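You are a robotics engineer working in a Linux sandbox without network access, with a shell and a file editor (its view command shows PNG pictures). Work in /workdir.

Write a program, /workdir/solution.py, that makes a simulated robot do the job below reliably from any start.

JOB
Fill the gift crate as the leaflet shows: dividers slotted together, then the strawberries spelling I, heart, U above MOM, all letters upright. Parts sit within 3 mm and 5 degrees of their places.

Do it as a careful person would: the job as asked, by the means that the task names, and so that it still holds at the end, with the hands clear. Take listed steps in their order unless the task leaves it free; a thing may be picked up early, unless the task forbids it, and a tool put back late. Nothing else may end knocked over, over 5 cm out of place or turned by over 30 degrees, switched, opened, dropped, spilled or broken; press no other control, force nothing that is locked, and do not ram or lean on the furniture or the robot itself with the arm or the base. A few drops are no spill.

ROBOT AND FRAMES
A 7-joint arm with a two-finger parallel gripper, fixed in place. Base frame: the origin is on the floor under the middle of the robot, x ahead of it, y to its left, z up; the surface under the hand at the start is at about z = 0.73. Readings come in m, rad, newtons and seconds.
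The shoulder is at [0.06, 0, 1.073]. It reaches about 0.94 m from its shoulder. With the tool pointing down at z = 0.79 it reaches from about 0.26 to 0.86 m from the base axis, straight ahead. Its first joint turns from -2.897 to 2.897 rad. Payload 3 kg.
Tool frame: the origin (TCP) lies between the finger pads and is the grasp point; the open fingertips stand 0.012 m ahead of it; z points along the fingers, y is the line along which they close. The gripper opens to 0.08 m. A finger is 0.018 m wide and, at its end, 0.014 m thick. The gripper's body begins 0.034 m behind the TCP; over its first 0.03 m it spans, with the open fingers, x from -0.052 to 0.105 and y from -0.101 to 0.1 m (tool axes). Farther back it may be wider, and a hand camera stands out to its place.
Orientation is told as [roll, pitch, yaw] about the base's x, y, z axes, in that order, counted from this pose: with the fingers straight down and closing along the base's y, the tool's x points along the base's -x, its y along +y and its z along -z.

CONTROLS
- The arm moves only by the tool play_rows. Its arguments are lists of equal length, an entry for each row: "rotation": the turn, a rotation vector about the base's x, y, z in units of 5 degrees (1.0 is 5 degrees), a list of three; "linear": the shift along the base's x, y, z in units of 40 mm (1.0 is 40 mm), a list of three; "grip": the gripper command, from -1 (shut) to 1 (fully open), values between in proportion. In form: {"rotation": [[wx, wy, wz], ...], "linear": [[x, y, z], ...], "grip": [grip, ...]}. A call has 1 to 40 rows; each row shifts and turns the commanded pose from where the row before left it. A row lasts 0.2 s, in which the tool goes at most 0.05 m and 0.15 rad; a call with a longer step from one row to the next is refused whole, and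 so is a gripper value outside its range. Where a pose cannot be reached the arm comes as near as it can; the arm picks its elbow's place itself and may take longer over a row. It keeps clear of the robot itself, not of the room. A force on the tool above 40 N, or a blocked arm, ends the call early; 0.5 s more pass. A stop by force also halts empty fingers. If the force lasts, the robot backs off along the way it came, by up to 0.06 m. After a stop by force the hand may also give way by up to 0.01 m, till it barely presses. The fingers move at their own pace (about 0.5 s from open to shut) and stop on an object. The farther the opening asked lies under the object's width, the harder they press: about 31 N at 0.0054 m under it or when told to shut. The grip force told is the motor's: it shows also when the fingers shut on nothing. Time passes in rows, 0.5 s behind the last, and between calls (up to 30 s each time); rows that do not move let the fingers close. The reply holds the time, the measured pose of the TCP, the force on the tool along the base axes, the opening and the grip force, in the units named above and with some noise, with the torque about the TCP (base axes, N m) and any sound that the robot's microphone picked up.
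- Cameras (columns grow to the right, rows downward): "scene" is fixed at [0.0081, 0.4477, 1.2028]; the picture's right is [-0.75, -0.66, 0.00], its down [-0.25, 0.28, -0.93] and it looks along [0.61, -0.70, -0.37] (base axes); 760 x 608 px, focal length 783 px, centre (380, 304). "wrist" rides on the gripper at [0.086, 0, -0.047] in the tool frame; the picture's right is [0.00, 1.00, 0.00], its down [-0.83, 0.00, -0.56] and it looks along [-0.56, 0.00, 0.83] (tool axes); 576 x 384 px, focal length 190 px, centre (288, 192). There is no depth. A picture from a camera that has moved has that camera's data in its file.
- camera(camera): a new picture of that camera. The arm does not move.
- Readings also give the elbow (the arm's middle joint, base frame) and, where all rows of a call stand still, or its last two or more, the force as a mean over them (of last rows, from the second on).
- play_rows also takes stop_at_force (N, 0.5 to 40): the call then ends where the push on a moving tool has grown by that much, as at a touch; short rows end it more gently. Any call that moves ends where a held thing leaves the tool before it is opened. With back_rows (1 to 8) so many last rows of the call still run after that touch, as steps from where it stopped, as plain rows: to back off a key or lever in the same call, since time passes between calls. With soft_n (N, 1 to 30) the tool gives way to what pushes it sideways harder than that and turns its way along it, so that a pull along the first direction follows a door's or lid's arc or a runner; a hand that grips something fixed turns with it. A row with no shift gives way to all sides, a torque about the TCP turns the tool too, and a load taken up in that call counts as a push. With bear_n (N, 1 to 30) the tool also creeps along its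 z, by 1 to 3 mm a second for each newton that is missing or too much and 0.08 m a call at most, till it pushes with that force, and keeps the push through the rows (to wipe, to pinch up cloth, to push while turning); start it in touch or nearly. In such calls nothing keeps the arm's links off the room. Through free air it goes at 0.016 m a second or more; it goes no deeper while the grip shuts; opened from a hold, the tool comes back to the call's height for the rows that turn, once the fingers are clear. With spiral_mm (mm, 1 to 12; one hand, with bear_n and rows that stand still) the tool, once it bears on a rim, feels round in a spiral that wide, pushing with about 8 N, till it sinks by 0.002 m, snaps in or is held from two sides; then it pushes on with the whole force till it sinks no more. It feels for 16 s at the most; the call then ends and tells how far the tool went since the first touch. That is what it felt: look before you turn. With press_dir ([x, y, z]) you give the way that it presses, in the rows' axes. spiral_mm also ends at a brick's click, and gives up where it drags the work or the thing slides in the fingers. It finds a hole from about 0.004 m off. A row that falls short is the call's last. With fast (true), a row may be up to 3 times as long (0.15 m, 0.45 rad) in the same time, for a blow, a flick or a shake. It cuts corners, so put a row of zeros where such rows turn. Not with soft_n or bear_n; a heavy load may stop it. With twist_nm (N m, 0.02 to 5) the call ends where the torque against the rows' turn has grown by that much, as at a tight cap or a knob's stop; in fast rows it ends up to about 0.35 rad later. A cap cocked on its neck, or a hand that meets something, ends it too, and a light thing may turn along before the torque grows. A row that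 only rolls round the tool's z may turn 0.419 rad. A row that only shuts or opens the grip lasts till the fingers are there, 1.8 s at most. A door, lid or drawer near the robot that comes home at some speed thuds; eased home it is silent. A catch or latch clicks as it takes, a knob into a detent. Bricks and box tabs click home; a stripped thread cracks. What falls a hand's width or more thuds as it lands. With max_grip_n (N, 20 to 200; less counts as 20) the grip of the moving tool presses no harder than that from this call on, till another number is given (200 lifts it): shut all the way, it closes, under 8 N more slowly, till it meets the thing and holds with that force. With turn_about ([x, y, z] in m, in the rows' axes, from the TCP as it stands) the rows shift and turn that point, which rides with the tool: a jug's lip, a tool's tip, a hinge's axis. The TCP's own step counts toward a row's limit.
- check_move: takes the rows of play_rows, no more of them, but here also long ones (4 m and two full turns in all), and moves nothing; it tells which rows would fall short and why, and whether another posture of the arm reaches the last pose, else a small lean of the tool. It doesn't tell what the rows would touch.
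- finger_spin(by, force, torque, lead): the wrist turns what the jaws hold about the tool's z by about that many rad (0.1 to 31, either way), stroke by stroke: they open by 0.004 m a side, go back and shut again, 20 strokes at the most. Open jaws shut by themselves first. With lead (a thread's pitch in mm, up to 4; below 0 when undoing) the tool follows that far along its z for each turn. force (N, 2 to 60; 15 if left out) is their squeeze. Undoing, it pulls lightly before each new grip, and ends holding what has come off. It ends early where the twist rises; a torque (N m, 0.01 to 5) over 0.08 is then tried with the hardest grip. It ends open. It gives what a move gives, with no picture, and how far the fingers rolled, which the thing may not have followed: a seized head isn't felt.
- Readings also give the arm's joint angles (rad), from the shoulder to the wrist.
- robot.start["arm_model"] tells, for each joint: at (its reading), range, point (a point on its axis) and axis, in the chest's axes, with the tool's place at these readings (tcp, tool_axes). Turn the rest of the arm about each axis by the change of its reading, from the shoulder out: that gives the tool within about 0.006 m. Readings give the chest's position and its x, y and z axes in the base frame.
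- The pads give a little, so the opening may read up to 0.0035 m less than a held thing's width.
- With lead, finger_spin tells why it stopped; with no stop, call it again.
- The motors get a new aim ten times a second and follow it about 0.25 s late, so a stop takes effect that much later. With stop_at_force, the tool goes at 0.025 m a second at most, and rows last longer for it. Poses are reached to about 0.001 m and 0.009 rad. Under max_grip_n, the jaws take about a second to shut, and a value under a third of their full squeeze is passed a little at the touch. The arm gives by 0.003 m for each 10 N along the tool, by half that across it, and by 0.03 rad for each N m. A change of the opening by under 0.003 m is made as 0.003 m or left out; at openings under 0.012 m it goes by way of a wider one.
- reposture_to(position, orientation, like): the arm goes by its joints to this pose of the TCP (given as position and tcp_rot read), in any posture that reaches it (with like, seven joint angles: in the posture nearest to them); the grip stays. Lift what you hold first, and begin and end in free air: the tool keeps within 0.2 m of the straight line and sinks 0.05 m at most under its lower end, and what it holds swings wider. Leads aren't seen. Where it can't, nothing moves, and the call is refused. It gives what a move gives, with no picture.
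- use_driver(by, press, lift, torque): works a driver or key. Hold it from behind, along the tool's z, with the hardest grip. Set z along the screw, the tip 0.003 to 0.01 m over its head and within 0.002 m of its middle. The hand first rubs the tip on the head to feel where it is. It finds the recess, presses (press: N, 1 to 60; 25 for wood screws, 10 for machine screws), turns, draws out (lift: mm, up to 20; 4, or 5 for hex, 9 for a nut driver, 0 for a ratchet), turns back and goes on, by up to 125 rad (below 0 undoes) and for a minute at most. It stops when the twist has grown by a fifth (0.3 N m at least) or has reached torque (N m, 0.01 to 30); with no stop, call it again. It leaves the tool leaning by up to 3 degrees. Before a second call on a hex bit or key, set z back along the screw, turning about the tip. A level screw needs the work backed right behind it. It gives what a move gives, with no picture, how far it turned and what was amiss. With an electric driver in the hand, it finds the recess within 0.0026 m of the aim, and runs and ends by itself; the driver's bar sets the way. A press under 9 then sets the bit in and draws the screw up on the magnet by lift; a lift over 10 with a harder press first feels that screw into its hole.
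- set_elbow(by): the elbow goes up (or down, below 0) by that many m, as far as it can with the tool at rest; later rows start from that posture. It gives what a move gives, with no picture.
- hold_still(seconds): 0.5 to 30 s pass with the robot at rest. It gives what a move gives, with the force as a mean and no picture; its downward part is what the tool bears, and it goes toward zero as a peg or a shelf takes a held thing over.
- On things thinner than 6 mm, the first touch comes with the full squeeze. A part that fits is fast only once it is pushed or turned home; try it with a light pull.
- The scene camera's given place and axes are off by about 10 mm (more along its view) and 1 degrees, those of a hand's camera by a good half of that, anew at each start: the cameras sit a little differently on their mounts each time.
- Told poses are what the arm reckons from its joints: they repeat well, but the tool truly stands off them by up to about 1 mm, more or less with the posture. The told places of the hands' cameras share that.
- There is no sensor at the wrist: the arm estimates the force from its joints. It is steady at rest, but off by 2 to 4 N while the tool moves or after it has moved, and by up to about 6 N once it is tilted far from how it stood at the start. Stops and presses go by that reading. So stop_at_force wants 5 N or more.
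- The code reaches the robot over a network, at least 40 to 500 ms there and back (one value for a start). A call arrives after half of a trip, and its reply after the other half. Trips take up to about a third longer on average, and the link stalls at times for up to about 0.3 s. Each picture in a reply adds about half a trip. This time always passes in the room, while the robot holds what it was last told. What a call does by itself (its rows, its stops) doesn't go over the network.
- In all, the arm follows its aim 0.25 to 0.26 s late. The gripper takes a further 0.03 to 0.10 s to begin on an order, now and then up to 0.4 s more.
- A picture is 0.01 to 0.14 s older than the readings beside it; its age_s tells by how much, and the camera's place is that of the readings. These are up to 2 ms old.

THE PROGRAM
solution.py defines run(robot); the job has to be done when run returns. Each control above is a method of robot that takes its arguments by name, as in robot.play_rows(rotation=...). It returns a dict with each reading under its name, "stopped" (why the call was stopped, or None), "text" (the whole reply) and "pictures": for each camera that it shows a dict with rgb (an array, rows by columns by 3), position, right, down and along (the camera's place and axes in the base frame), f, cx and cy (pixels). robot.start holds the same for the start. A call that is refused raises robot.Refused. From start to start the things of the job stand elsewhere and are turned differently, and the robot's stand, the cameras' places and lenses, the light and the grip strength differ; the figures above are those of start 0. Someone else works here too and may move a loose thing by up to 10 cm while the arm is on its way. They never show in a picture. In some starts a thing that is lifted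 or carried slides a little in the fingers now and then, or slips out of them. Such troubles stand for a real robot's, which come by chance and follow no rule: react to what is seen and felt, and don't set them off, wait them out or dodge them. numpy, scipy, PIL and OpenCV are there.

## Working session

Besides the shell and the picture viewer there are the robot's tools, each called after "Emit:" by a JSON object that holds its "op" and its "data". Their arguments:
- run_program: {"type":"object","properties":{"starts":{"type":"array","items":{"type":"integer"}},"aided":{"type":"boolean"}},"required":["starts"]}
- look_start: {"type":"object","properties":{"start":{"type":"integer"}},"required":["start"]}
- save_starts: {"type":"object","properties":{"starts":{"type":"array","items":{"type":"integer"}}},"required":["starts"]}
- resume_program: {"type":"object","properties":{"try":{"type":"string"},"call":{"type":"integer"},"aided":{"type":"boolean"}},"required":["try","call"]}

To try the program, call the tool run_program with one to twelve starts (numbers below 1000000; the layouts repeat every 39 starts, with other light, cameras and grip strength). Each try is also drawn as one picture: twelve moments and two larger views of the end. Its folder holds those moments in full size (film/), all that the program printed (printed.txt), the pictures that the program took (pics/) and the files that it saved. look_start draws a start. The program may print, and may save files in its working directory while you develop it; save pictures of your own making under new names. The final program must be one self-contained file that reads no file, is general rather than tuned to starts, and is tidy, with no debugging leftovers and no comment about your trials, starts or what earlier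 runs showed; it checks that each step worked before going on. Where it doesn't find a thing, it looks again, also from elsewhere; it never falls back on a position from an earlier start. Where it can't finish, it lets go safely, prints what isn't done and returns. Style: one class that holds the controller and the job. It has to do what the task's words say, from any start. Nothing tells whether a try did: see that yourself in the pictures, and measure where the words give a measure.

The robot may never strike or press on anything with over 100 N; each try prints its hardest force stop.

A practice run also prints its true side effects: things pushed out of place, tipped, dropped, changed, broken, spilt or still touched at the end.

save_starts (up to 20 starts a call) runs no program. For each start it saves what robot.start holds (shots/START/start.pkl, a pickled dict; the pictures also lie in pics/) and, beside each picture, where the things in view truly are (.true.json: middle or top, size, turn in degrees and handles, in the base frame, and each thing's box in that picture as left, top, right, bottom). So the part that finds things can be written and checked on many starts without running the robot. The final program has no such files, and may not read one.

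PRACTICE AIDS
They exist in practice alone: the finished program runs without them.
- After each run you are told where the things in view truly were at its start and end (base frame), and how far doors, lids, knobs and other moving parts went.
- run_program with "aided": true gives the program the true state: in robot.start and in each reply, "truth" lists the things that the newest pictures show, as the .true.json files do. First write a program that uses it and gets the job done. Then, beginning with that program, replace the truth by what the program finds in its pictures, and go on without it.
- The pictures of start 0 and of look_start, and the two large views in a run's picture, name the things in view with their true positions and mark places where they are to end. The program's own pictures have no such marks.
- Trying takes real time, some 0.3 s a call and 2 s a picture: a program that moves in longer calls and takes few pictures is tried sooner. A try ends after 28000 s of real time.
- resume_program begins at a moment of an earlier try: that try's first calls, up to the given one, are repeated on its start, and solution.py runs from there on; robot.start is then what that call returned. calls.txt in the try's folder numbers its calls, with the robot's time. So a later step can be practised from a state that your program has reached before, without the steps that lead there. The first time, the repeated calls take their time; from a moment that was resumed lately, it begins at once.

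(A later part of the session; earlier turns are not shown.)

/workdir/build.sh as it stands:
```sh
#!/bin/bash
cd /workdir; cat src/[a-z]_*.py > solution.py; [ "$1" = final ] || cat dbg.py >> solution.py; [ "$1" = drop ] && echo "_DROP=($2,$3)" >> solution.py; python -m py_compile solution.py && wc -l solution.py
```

Emit:
{"op": "run_program", "data": {"starts": [144,1014,1137,1067,1130,1113,1152,1125,1048,1063,1153,1026], "aided": true}}

```text
start 144: the program ran to its end; ended at 431 s after 223 calls; force stops 0; side effects: none; picture: runs/043_start144/film.png
truly, at the start (base frame, m): gift crate middle [0.634, -0.021, 0.745], turned 62.0 degrees; long divider middle [0.664, 0.206, 0.75], turned -91.0 degrees; short divider middle [0.584, 0.208, 0.75], turned -91.0 degrees; short divider middle [0.624, 0.207, 0.75], turned -91.0 degrees; white letter strawberry middle [0.512, -0.242, 0.749], turned -147.0 degrees; red heart strawberry middle [0.608, -0.234, 0.753], turned -108.0 degrees; pink letter strawberry middle [0.688, -0.231, 0.752], turned -80.0 degrees; brown letter strawberry middle [0.691, -0.301, 0.753], turned -100.0 degrees; beige letter strawberry middle [0.712, -0.373, 0.753], turned -62.0 degrees; brown letter strawberry middle [0.611, -0.304, 0.753], turned -83.0 degrees; baking tray middle [0.649, -0.302, 0.735], turned -88.0 degrees
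truly, at the end (base frame, m): gift crate middle [0.64, -0.022, 0.745], turned 62.0 degrees; long divider middle [0.64, -0.022, 0.748], turned -118.0 degrees; short divider middle [0.626, -0.047, 0.748], turned 152.0 degrees; short divider middle [0.653, 0.003, 0.748], turned 152.0 degrees; white letter strawberry middle [0.697, 0.01, 0.755], turned -118.0 degrees; red heart strawberry middle [0.671, -0.039, 0.755], turned -118.0 degrees; pink letter strawberry middle [0.644, -0.088, 0.754], turned -117.0 degrees; brown letter strawberry middle [0.637, 0.042, 0.755], turned -118.0 degrees; beige letter strawberry middle [0.611, -0.007, 0.755], turned -118.0 degrees; brown letter strawberry middle [0.585, -0.056, 0.755], turned -118.0 degrees; crate leaflet middle [0.912, 0.006, 0.863], turned -95.0 degrees; divider rack middle [0.625, 0.207, 0.738], turned -91.0 degrees; baking tray middle [0.649, -0.302, 0.735], turned -88.0 degrees
The crate is filled.
ERR 0,-0,0/0 -0,0,0/0 -1,-1,0/0 1,0,0/0 0,0,0/0 0,-0,0/1 1,0,0/0 0,0,0/0 -0,0,0/0
calls 223 pics 67 cpu 34

start 1014: the program ran to its end; ended at 442 s after 222 calls; force stops 0; side effects: none; picture: runs/043_start1014/film.png
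truly, at the start (base frame, m): gift crate middle [0.587, -0.119, 0.745], turned 2.0 degrees; long divider middle [0.663, 0.081, 0.75], turned -85.0 degrees; short divider middle [0.583, 0.074, 0.75], turned -85.0 degrees; short divider middle [0.623, 0.078, 0.75], turned -85.0 degrees; white letter strawberry middle [0.513, -0.274, 0.749], turned 82.0 degrees; red heart strawberry middle [0.597, -0.255, 0.749], turned -101.0 degrees; pink letter strawberry middle [0.678, -0.325, 0.752], turned -82.0 degrees; brown letter strawberry middle [0.677, -0.395, 0.753], turned -102.0 degrees; beige letter strawberry middle [0.698, -0.477, 0.753], turned 94.0 degrees; brown letter strawberry middle [0.57, -0.396, 0.753], turned 121.0 degrees; divider rack middle [0.623, 0.078, 0.738], turned -85.0 degrees; crate leaflet middle [0.871, -0.078, 0.863], turned -84.0 degrees; baking tray middle [0.636, -0.395, 0.735], turned -90.0 degrees
truly, at the end (base frame, m): gift crate middle [0.658, -0.137, 0.745], turned 3.0 degrees; long divider middle [0.659, -0.137, 0.748], turned -177.0 degrees; short divider middle [0.631, -0.139, 0.748], turned -87.0 degrees; short divider middle [0.686, -0.136, 0.748], turned -87.0 degrees; white letter strawberry middle [0.716, -0.169, 0.755], turned -176.0 degrees; red heart strawberry middle [0.661, -0.172, 0.755], turned -176.0 degrees; pink letter strawberry middle [0.604, -0.175, 0.754], turned -176.0 degrees; brown letter strawberry middle [0.713, -0.101, 0.755], turned -176.0 degrees; beige letter strawberry middle [0.657, -0.104, 0.755], turned -174.0 degrees; brown letter strawberry middle [0.601, -0.107, 0.755], turned -177.0 degrees; crate leaflet middle [0.871, -0.078, 0.863], turned -84.0 degrees; divider rack middle [0.623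, 0.078, 0.738], turned -85.0 degrees; baking tray middle [0.636, -0.395, 0.735], turned -90.0 degrees
long divider: the views of the crate don't agree
The crate is filled.
ERR -1,0,0/0 0,0,0/0 1,1,0/0 -0,-0,0/1 -1,0,0/1 -0,0,0/1 -1,-0,0/1 -1,-0,0/3 -1,0,0/0
calls 222 pics 71 cpu 36

start 1137: the program ran to its end; ended at 379 s after 223 calls; force stops 0; side effects: none; picture: runs/043_start1137/film.png
truly, at the start (base frame, m): gift crate middle [0.563, -0.025, 0.745], turned 162.0 degrees; long divider middle [0.669, 0.228, 0.75], turned -94.0 degrees; short divider middle [0.589, 0.234, 0.75], turned -94.0 degrees; short divider middle [0.629, 0.231, 0.75], turned -94.0 degrees; white letter strawberry middle [0.61, -0.367, 0.753], turned -75.0 degrees; red heart strawberry middle [0.514, -0.213, 0.749], turned -22.0 degrees; pink letter strawberry middle [0.688, -0.226, 0.752], turned -81.0 degrees; brown letter strawberry middle [0.689, -0.297, 0.753], turned -101.0 degrees; beige letter strawberry middle [0.69, -0.366, 0.753], turned -67.0 degrees; brown letter strawberry middle [0.609, -0.297, 0.753], turned -84.0 degrees; baking tray middle [0.648, -0.297, 0.735], turned -89.0 degrees
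truly, at the end (base frame, m): gift crate middle [0.566, -0.02, 0.745], turned 161.0 degrees; long divider middle [0.566, -0.021, 0.748], turned 161.0 degrees; short divider middle [0.54, -0.012, 0.748], turned -109.0 degrees; short divider middle [0.593, -0.03, 0.748], turned -109.0 degrees; white letter strawberry middle [0.524, 0.031, 0.755], turned -18.0 degrees; red heart strawberry middle [0.577, 0.013, 0.755], turned -18.0 degrees; pink letter strawberry middle [0.631, -0.006, 0.754], turned -18.0 degrees; brown letter strawberry middle [0.608, -0.07, 0.755], turned -19.0 degrees; beige letter strawberry middle [0.555, -0.052, 0.755], turned -19.0 degrees; brown letter strawberry middle [0.502, -0.033, 0.755], turned -19.0 degrees; divider rack middle [0.629, 0.231, 0.738], turned -95.0 degrees; crate leaflet middle [0.886, -0.067, 0.863], turned -87.0 degrees; baking tray middle [0.648, -0.297, 0.735], turned -89.0 degrees
berry U: it slipped out of the fingers
The crate is filled.
ERR 0,-1,0/0 -1,-1,0/0 -1,-1,0/0 -0,-0,0/1 -0,-0,0/1 1,-1,0/1 -0,-0,0/0 0,-1,0/0 -0,-1,0/0
calls 223 pics 67 cpu 25

start 1067: the program ran to its end; ended at 478 s after 253 calls; force stops 0; side effects: none; picture: runs/043_start1067/film.png
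truly, at the start (base frame, m): gift crate middle [0.715, -0.168, 0.745], turned 4.0 degrees; long divider middle [0.761, 0.095, 0.75], turned -90.0 degrees; short divider middle [0.681, 0.095, 0.75], turned -90.0 degrees; short divider middle [0.721, 0.095, 0.75], turned -90.0 degrees; white letter strawberry middle [0.698, -0.464, 0.753], turned -76.0 degrees; red heart strawberry middle [0.696, -0.365, 0.753], turned 2.0 degrees; pink letter strawberry middle [0.778, -0.324, 0.752], turned -82.0 degrees; brown letter strawberry middle [0.778, -0.395, 0.753], turned -102.0 degrees; beige letter strawberry middle [0.778, -0.464, 0.753], turned -68.0 degrees; brown letter strawberry middle [0.617, -0.328, 0.749], turned -56.0 degrees; divider rack middle [0.721, 0.095, 0.738], turned -90.0 degrees
truly, at the end (base frame, m): gift crate middle [0.713, -0.17, 0.745], turned 4.0 degrees; long divider middle [0.713, -0.169, 0.748], turned -176.0 degrees; short divider middle [0.685, -0.171, 0.748], turned -86.0 degrees; short divider middle [0.741, -0.167, 0.748], turned -86.0 degrees; white letter strawberry middle [0.77, -0.2, 0.755], turned -176.0 degrees; red heart strawberry middle [0.714, -0.206, 0.755], turned -175.0 degrees; pink letter strawberry middle [0.66, -0.208, 0.754], turned -175.0 degrees; brown letter strawberry middle [0.654, -0.14, 0.755], turned -175.0 degrees; beige letter strawberry middle [0.71, -0.137, 0.755], turned -176.0 degrees; brown letter strawberry middle [0.766, -0.133, 0.755], turned -176.0 degrees; baking tray middle [0.736, -0.395, 0.735], turned -90.0 degrees; crate leaflet middle [0.994, -0.063, 0.863], turned -90.0 degrees; divider rack middle [0.72, 0.095, 0.738], turned -90.0 degrees
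berry M: a move was stopped: out of reach
The crate is filled.
ERR -0,-1,0/0 -1,0,0/0 -1,-0,0/0 1,-1,0/0 2,1,0/1 -0,-1,0/1 1,-0,0/0 1,-0,0/0 1,-1,0/1
calls 253 pics 80 cpu 39

start 1130: the program ran to its end; ended at 489 s after 263 calls; force stops 0; side effects: none; picture: runs/043_start1130/film.png
truly, at the start (base frame, m): gift crate middle [0.526, 0.414, 0.745], turned -30.0 degrees; long divider middle [0.402, 0.614, 0.75], turned -47.0 degrees; short divider middle [0.344, 0.559, 0.75], turned -47.0 degrees; short divider middle [0.373, 0.587, 0.75], turned -47.0 degrees; white letter strawberry middle [0.651, 0.259, 0.753], turned -73.0 degrees; red heart strawberry middle [0.649, 0.146, 0.749], turned -126.0 degrees; pink letter strawberry middle [0.726, 0.339, 0.752], turned -87.0 degrees; brown letter strawberry middle [0.759, 0.27, 0.753], turned -57.0 degrees; beige letter strawberry middle [0.798, 0.185, 0.753], turned -157.0 degrees; brown letter strawberry middle [0.702, 0.214, 0.753], turned -40.0 degrees
truly, at the end (base frame, m): gift crate middle [0.524, 0.417, 0.745], turned -30.0 degrees; long divider middle [0.524, 0.417, 0.748], turned -30.0 degrees; short divider middle [0.548, 0.403, 0.748], turned -120.0 degrees; short divider middle [0.5, 0.431, 0.748], turned -120.0 degrees; white letter strawberry middle [0.493, 0.476, 0.755], turned -30.0 degrees; red heart strawberry middle [0.542, 0.447, 0.755], turned -30.0 degrees; pink letter strawberry middle [0.59, 0.42, 0.754], turned -30.0 degrees; brown letter strawberry middle [0.555, 0.36, 0.755], turned -30.0 degrees; beige letter strawberry middle [0.507, 0.389, 0.755], turned -30.0 degrees; brown letter strawberry middle [0.461, 0.417, 0.755], turned -30.0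 degrees; crate leaflet middle [0.699, 0.615, 0.863], turned -52.0 degrees; divider rack middle [0.373, 0.587, 0.738], turned -47.0 degrees; baking tray middle [0.729, 0.241, 0.735], turned -45.0 degrees
berry I: it is no longer where it was
The crate is filled.
ERR 0,0,0/0 0,-0,0/0 -0,0,0/0 -0,1,0/0 1,-0,0/0 -0,1,0/0 1,2,0/0 -1,0,0/0 -1,-1,0/0
calls 263 pics 79 cpu 31

start 1113: the program ran to its end; ended at 382 s after 223 calls; force stops 0; side effects: none; picture: runs/043_start1113/film.png
truly, at the start (base frame, m): gift crate middle [0.741, 0.025, 0.745], turned -7.0 degrees; long divider middle [0.811, 0.256, 0.75], turned -80.0 degrees; short divider middle [0.733, 0.242, 0.75], turned -80.0 degrees; short divider middle [0.772, 0.249, 0.75], turned -80.0 degrees; white letter strawberry middle [0.754, -0.292, 0.753], turned -80.0 degrees; red heart strawberry middle [0.663, -0.185, 0.749], turned -10.0 degrees; pink letter strawberry middle [0.844, -0.159, 0.752], turned -86.0 degrees; brown letter strawberry middle [0.839, -0.229, 0.753], turned -106.0 degrees; beige letter strawberry middle [0.833, -0.298, 0.753], turned -72.0 degrees; brown letter strawberry middle [0.759, -0.223, 0.753], turned -89.0 degrees
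truly, at the end (base frame, m): gift crate middle [0.743, 0.026, 0.745], turned -7.0 degrees; long divider middle [0.743, 0.025, 0.748], turned 173.0 degrees; short divider middle [0.716, 0.029, 0.748], turned -97.0 degrees; short divider middle [0.771, 0.022, 0.748], turned -97.0 degrees; white letter strawberry middle [0.692, 0.069, 0.755], turned -7.0 degrees; red heart strawberry middle [0.747, 0.062, 0.755], turned -6.0 degrees; pink letter strawberry middle [0.803, 0.054, 0.754], turned -7.0 degrees; brown letter strawberry middle [0.795, -0.014, 0.755], turned -7.0 degrees; beige letter strawberry middle [0.739, -0.005, 0.755], turned -6.0 degrees; brown letter strawberry middle [0.684, 0.001, 0.755], turned -7.0 degrees; divider rack middle [0.772, 0.249, 0.738], turned -80.0 degrees; crate leaflet middle [1.051, 0.032, 0.863], turned -98.0 degrees; baking tray middle [0.797, -0.226, 0.735], turned -94.0 degrees
The crate is filled.
ERR 0,-1,0/0 -0,-1,0/0 -1,-0,0/0 0,1,0/0 -0,1,0/1 0,0,0/0 0,1,0/0 -0,2,0/1 0,-0,0/0
calls 223 pics 67 cpu 35

start 1152: the program ran to its end; ended at 492 s after 272 calls; force stops 0; side effects: none; picture: runs/043_start1152/film.png
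truly, at the start (base frame, m): gift crate middle [0.741, 0.025, 0.745], turned -7.0 degrees; long divider middle [0.811, 0.256, 0.75], turned -80.0 degrees; short divider middle [0.733, 0.242, 0.75], turned -80.0 degrees; short divider middle [0.772, 0.249, 0.75], turned -80.0 degrees; white letter strawberry middle [0.754, -0.292, 0.753], turned -80.0 degrees; red heart strawberry middle [0.663, -0.184, 0.749], turned -10.0 degrees; pink letter strawberry middle [0.844, -0.159, 0.752], turned -86.0 degrees; brown letter strawberry middle [0.839, -0.229, 0.753], turned -106.0 degrees; beige letter strawberry middle [0.834, -0.298, 0.753], turned -72.0 degrees; brown letter strawberry middle [0.759, -0.222, 0.753], turned -89.0 degrees
truly, at the end (base frame, m): gift crate middle [0.748, 0.03, 0.745], turned -7.0 degrees; long divider middle [0.748, 0.03, 0.748], turned 173.0 degrees; short divider middle [0.72, 0.033, 0.748], turned -97.0 degrees; short divider middle [0.776, 0.026, 0.748], turned -97.0 degrees; white letter strawberry middle [0.697, 0.073, 0.755], turned -7.0 degrees; red heart strawberry middle [0.753, 0.065, 0.755], turned -7.0 degrees; pink letter strawberry middle [0.809, 0.058, 0.754], turned -7.0 degrees; brown letter strawberry middle [0.799, -0.009, 0.755], turned -7.0 degrees; beige letter strawberry middle [0.744, -0.003, 0.755], turned -6.0 degrees; brown letter strawberry middle [0.688, 0.004, 0.755], turned -6.0 degrees; divider rack middle [0.772, 0.249, 0.738], turned -80.0 degrees; crate leaflet middle [1.051, 0.033, 0.863], turned -98.0 degrees; baking tray middle [0.797, -0.225, 0.735], turned -94.0 degrees
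The crate is filled.
ERR 0,0,0/0 -0,0,0/0 -1,-0,0/0 0,1,0/0 1,0,0/0 1,0,0/0 -0,-0,0/1 0,-0,0/1 -1,1,0/0
calls 272 pics 79 cpu 29

start 1125: the program ran to its end; ended at 468 s after 248 calls; force stops 0; side effects: none; picture: runs/043_start1125/film.png
truly, at the start (base frame, m): gift crate middle [0.599, 0.338, 0.745], turned -50.0 degrees; long divider middle [0.462, 0.549, 0.75], turned -41.0 degrees; short divider middle [0.41, 0.488, 0.75], turned -41.0 degrees; short divider middle [0.436, 0.519, 0.75], turned -41.0 degrees; white letter strawberry middle [0.833, 0.112, 0.753], turned -27.0 degrees; red heart strawberry middle [0.717, 0.223, 0.753], turned 71.0 degrees; pink letter strawberry middle [0.78, 0.264, 0.752], turned -33.0 degrees; brown letter strawberry middle [0.833, 0.218, 0.753], turned -53.0 degrees; beige letter strawberry middle [0.885, 0.172, 0.753], turned -19.0 degrees; brown letter strawberry middle [0.714, 0.089, 0.749], turned 112.0 degrees
truly, at the end (base frame, m): gift crate middle [0.6, 0.343, 0.745], turned -50.0 degrees; long divider middle [0.6, 0.343, 0.748], turned -50.0 degrees; short divider middle [0.582, 0.364, 0.748], turned -140.0 degrees; short divider middle [0.617, 0.322, 0.748], turned -140.0 degrees; white letter strawberry middle [0.59, 0.408, 0.755], turned -49.0 degrees; red heart strawberry middle [0.626, 0.365, 0.755], turned -50.0 degrees; pink letter strawberry middle [0.663, 0.323, 0.754], turned -49.0 degrees; brown letter strawberry middle [0.539, 0.365, 0.755], turned -51.0 degrees; beige letter strawberry middle [0.574, 0.322, 0.755], turned -50.0 degrees; brown letter strawberry middle [0.61, 0.28, 0.755], turned -50.0 degrees; crate leaflet middle [0.83, 0.505, 0.863],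 turned -47.0 degrees; divider rack middle [0.436, 0.518, 0.738], turned -41.0 degrees; baking tray middle [0.806, 0.187, 0.735], turned -41.0 degrees
berry M: it is no longer where it was
The crate is filled.
ERR 0,0,0/0 -0,-0,0/0 -0,1,0/0 -0,-1,0/1 -0,-1,0/0 -0,0,0/1 -0,0,0/-1 -1,-0,0/0 -1,0,0/0
calls 248 pics 75 cpu 31

start 1048: the program ran to its end; ended at 412 s after 232 calls; force stops 0; side effects: none; picture: runs/043_start1048/film.png
truly, at the start (base frame, m): gift crate middle [0.487, 0.515, 0.745], turned -47.0 degrees; long divider middle [0.349, 0.733, 0.75], turned -45.0 degrees; short divider middle [0.292, 0.676, 0.75], turned -45.0 degrees; short divider middle [0.32, 0.704, 0.75], turned -45.0 degrees; white letter strawberry middle [0.716, 0.271, 0.753], turned -31.0 degrees; red heart strawberry middle [0.535, 0.336, 0.749], turned -167.0 degrees; pink letter strawberry middle [0.673, 0.426, 0.752], turned -37.0 degrees; brown letter strawberry middle [0.723, 0.376, 0.753], turned -57.0 degrees; beige letter strawberry middle [0.772, 0.327, 0.753], turned -23.0 degrees; brown letter strawberry middle [0.666, 0.32, 0.753], turned -40.0 degrees
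truly, at the end (base frame, m): gift crate middle [0.489, 0.52, 0.745], turned -48.0 degrees; long divider middle [0.489, 0.52, 0.748], turned -48.0 degrees; short divider middle [0.508, 0.499, 0.748], turned -138.0 degrees; short divider middle [0.47, 0.541, 0.748], turned -137.0 degrees; white letter strawberry middle [0.477, 0.584, 0.755], turned -48.0 degrees; red heart strawberry middle [0.515, 0.543, 0.755], turned -49.0 degrees; pink letter strawberry middle [0.553, 0.502, 0.754], turned -47.0 degrees; brown letter strawberry middle [0.502, 0.457, 0.755], turned -47.0 degrees; beige letter strawberry middle [0.466, 0.498, 0.755], turned -48.0 degrees; brown letter strawberry middle [0.427, 0.539, 0.755], turned -48.0 degrees; crate leaflet middle [0.685, 0.728, 0.863], turned -43.0 degrees; divider rack middle [0.32, 0.704, 0.738], turned -45.0 degrees; baking tray middle [0.694, 0.347, 0.735], turned -45.0 degrees
The crate is filled.
ERR 0,0,0/0 -0,0,0/1 0,-0,0/0 0,-1,0/0 0,-0,0/-1 0,1,0/1 0,-0,0/0 1,1,0/0 -0,1,0/1
calls 232 pics 70 cpu 30

start 1063: the program ran to its end; ended at 463 s after 257 calls; force stops 0; side effects: none; picture: runs/043_start1063/film.png
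truly, at the start (base frame, m): gift crate middle [0.486, 0.467, 0.745], turned -141.0 degrees; long divider middle [0.374, 0.71, 0.75], turned -50.0 degrees; short divider middle [0.312, 0.658, 0.75], turned -50.0 degrees; short divider middle [0.343, 0.684, 0.75], turned -50.0 degrees; white letter strawberry middle [0.768, 0.247, 0.753], turned -31.0 degrees; red heart strawberry middle [0.67, 0.345, 0.753], turned -65.0 degrees; pink letter strawberry middle [0.726, 0.402, 0.752], turned -37.0 degrees; brown letter strawberry middle [0.776, 0.352, 0.753], turned -57.0 degrees; beige letter strawberry middle [0.825, 0.303, 0.753], turned -23.0 degrees; brown letter strawberry middle [0.572, 0.295, 0.749], turned 164.0 degrees
truly, at the end (base frame, m): gift crate middle [0.484, 0.471, 0.745], turned -141.0 degrees; long divider middle [0.484, 0.471, 0.748], turned -141.0 degrees; short divider middle [0.462, 0.453, 0.748], turned -51.0 degrees; short divider middle [0.506, 0.488, 0.748], turned -51.0 degrees; white letter strawberry middle [0.417, 0.464, 0.755], turned 38.0 degrees; red heart strawberry middle [0.461, 0.499, 0.755], turned 38.0 degrees; pink letter strawberry middle [0.506, 0.534, 0.754], turned 38.0 degrees; brown letter strawberry middle [0.547, 0.48, 0.755], turned 38.0 degrees; beige letter strawberry middle [0.503, 0.446, 0.755], turned 39.0 degrees; brown letter strawberry middle [0.461, 0.41, 0.755], turned 38.0 degrees; divider rack middle [0.342, 0.683, 0.738], turned -50.0 degrees; crate leaflet middle [0.73, 0.677, 0.863], turned -54.0 degrees; baking tray middle [0.747, 0.323, 0.735], turned -45.0 degrees
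berry U: it is no longer where it was
The crate is filled.
ERR 0,0,0/0 -0,0,0/0 -1,0,0/0 -0,2,0/-1 -0,1,0/-1 1,0,0/-1 -0,0,0/-1 -1,2,0/0 -1,0,0/-1
calls 257 pics 80 cpu 54

start 1153: the program ran to its end; ended at 572 s after 343 calls; force stops 0; side effects: none; picture: runs/043_start1153/film.png
truly, at the start (base frame, m): gift crate middle [0.446, 0.487, 0.745], turned -125.0 degrees; long divider middle [0.342, 0.672, 0.75], turned -51.0 degrees; short divider middle [0.28, 0.622, 0.75], turned -51.0 degrees; short divider middle [0.311, 0.647, 0.75], turned -51.0 degrees; white letter strawberry middle [0.7, 0.226, 0.753], turned -37.0 degrees; red heart strawberry middle [0.658, 0.296, 0.753], turned 43.0 degrees; pink letter strawberry middle [0.674, 0.385, 0.752], turned -43.0 degrees; brown letter strawberry middle [0.718, 0.331, 0.753], turned -63.0 degrees; beige letter strawberry middle [0.762, 0.277, 0.753], turned -29.0 degrees; brown letter strawberry middle [0.588, 0.205, 0.749], turned -79.0 degrees
truly, at the end (base frame, m): gift crate middle [0.448, 0.491, 0.745], turned -125.0 degrees; long divider middle [0.448, 0.491, 0.748], turned -125.0 degrees; short divider middle [0.464, 0.514, 0.748], turned -34.0 degrees; short divider middle [0.433, 0.468, 0.748], turned -34.0 degrees; white letter strawberry middle [0.387, 0.465, 0.755], turned 56.0 degrees; red heart strawberry middle [0.42, 0.51, 0.755], turned 56.0 degrees; pink letter strawberry middle [0.45, 0.557, 0.754], turned 55.0 degrees; brown letter strawberry middle [0.444, 0.427, 0.755], turned 55.0 degrees; beige letter strawberry middle [0.474, 0.472, 0.755], turned 55.0 degrees; brown letter strawberry middle [0.508, 0.518, 0.755], turned 55.0 degrees; divider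 rack middle [0.313, 0.649, 0.738], turned -49.0 degrees; crate leaflet middle [0.664, 0.65, 0.863], turned -49.0 degrees; baking tray middle [0.686, 0.305, 0.735], turned -51.0 degrees
The crate is filled.
ERR -0,-0,0/0 -1,-1,0/1 0,-0,0/1 -0,0,0/1 -0,-1,0/1 -1,1,0/0 1,-0,0/0 -1,1,0/0 1,-1,0/0
calls 343 pics 103 cpu 50

start 1026: the program ran to its end; ended at 457 s after 239 calls; force stops 0; side effects: none; picture: runs/043_start1026/film.png
truly, at the start (base frame, m): gift crate middle [0.558, -0.181, 0.745], turned -99.0 degrees; long divider middle [0.668, 0.048, 0.75], turned -98.0 degrees; short divider middle [0.589, 0.059, 0.75], turned -98.0 degrees; short divider middle [0.628, 0.054, 0.75], turned -98.0 degrees; white letter strawberry middle [0.606, -0.497, 0.753], turned -80.0 degrees; red heart strawberry middle [0.616, -0.358, 0.753], turned -114.0 degrees; pink letter strawberry middle [0.712, -0.365, 0.752], turned 7.0 degrees; brown letter strawberry middle [0.691, -0.433, 0.753], turned -106.0 degrees; beige letter strawberry middle [0.695, -0.525, 0.753], turned -143.0 degrees; brown letter strawberry middle [0.611, -0.427, 0.753], turned -89.0 degrees
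truly, at the end (base frame, m): gift crate middle [0.562, -0.183, 0.745], turned -99.0 degrees; long divider middle [0.562, -0.183, 0.748], turned -99.0 degrees; short divider middle [0.566, -0.155, 0.748], turned 171.0 degrees; short divider middle [0.557, -0.211, 0.748], turned 171.0 degrees; white letter strawberry middle [0.607, -0.133, 0.755], turned -99.0 degrees; red heart strawberry middle [0.597, -0.188, 0.755], turned -98.0 degrees; pink letter strawberry middle [0.588, -0.243, 0.754], turned -99.0 degrees; brown letter strawberry middle [0.521, -0.232, 0.755], turned -98.0 degrees; beige letter strawberry middle [0.53, -0.178, 0.755], turned -99.0 degrees; brown letter strawberry middle [0.538, -0.122, 0.755], turned -98.0 degrees; divider rack middle [0.628, 0.054, 0.738], turned -98.0 degrees; baking tray middle [0.65, -0.43, 0.735], turned -94.0 degrees; crate leaflet middle [0.899, -0.206, 0.863], turned -86.0 degrees
berry I: it is no longer where it was
The crate is filled.
ERR -0,0,0/0 -0,0,0/0 -1,-0,0/0 -0,2,0/0 -1,0,0/1 -1,0,0/0 -0,-0,0/1 0,1,0/0 -1,0,0/1
calls 239 pics 74 cpu 40
```

View /workdir/runs/043_start1137/film.png

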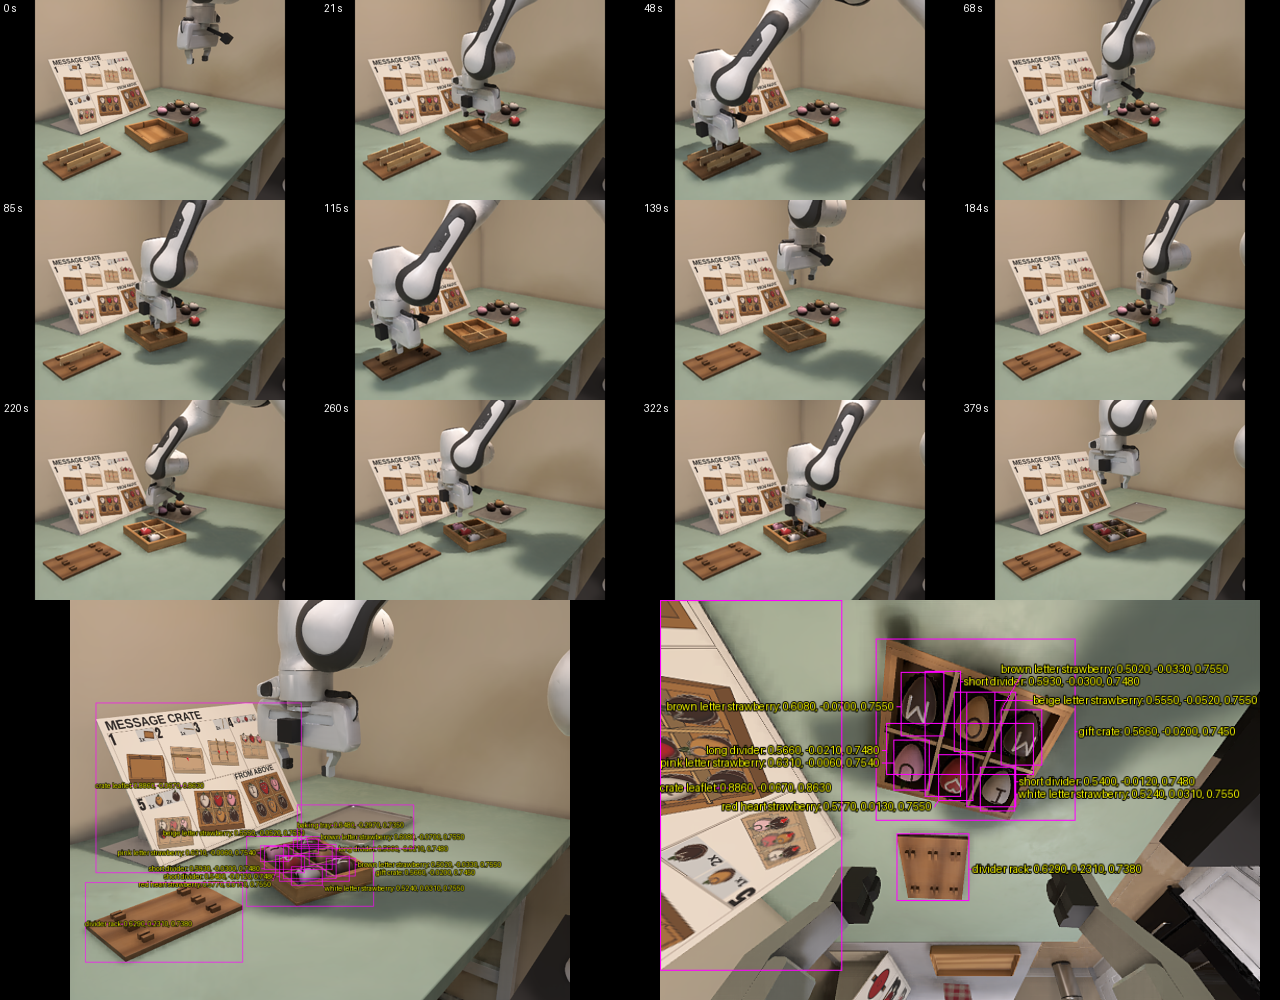

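```bash
cd /workdir && ./build.sh drop 0.25 0.35
```

```text
2054 solution.py
```

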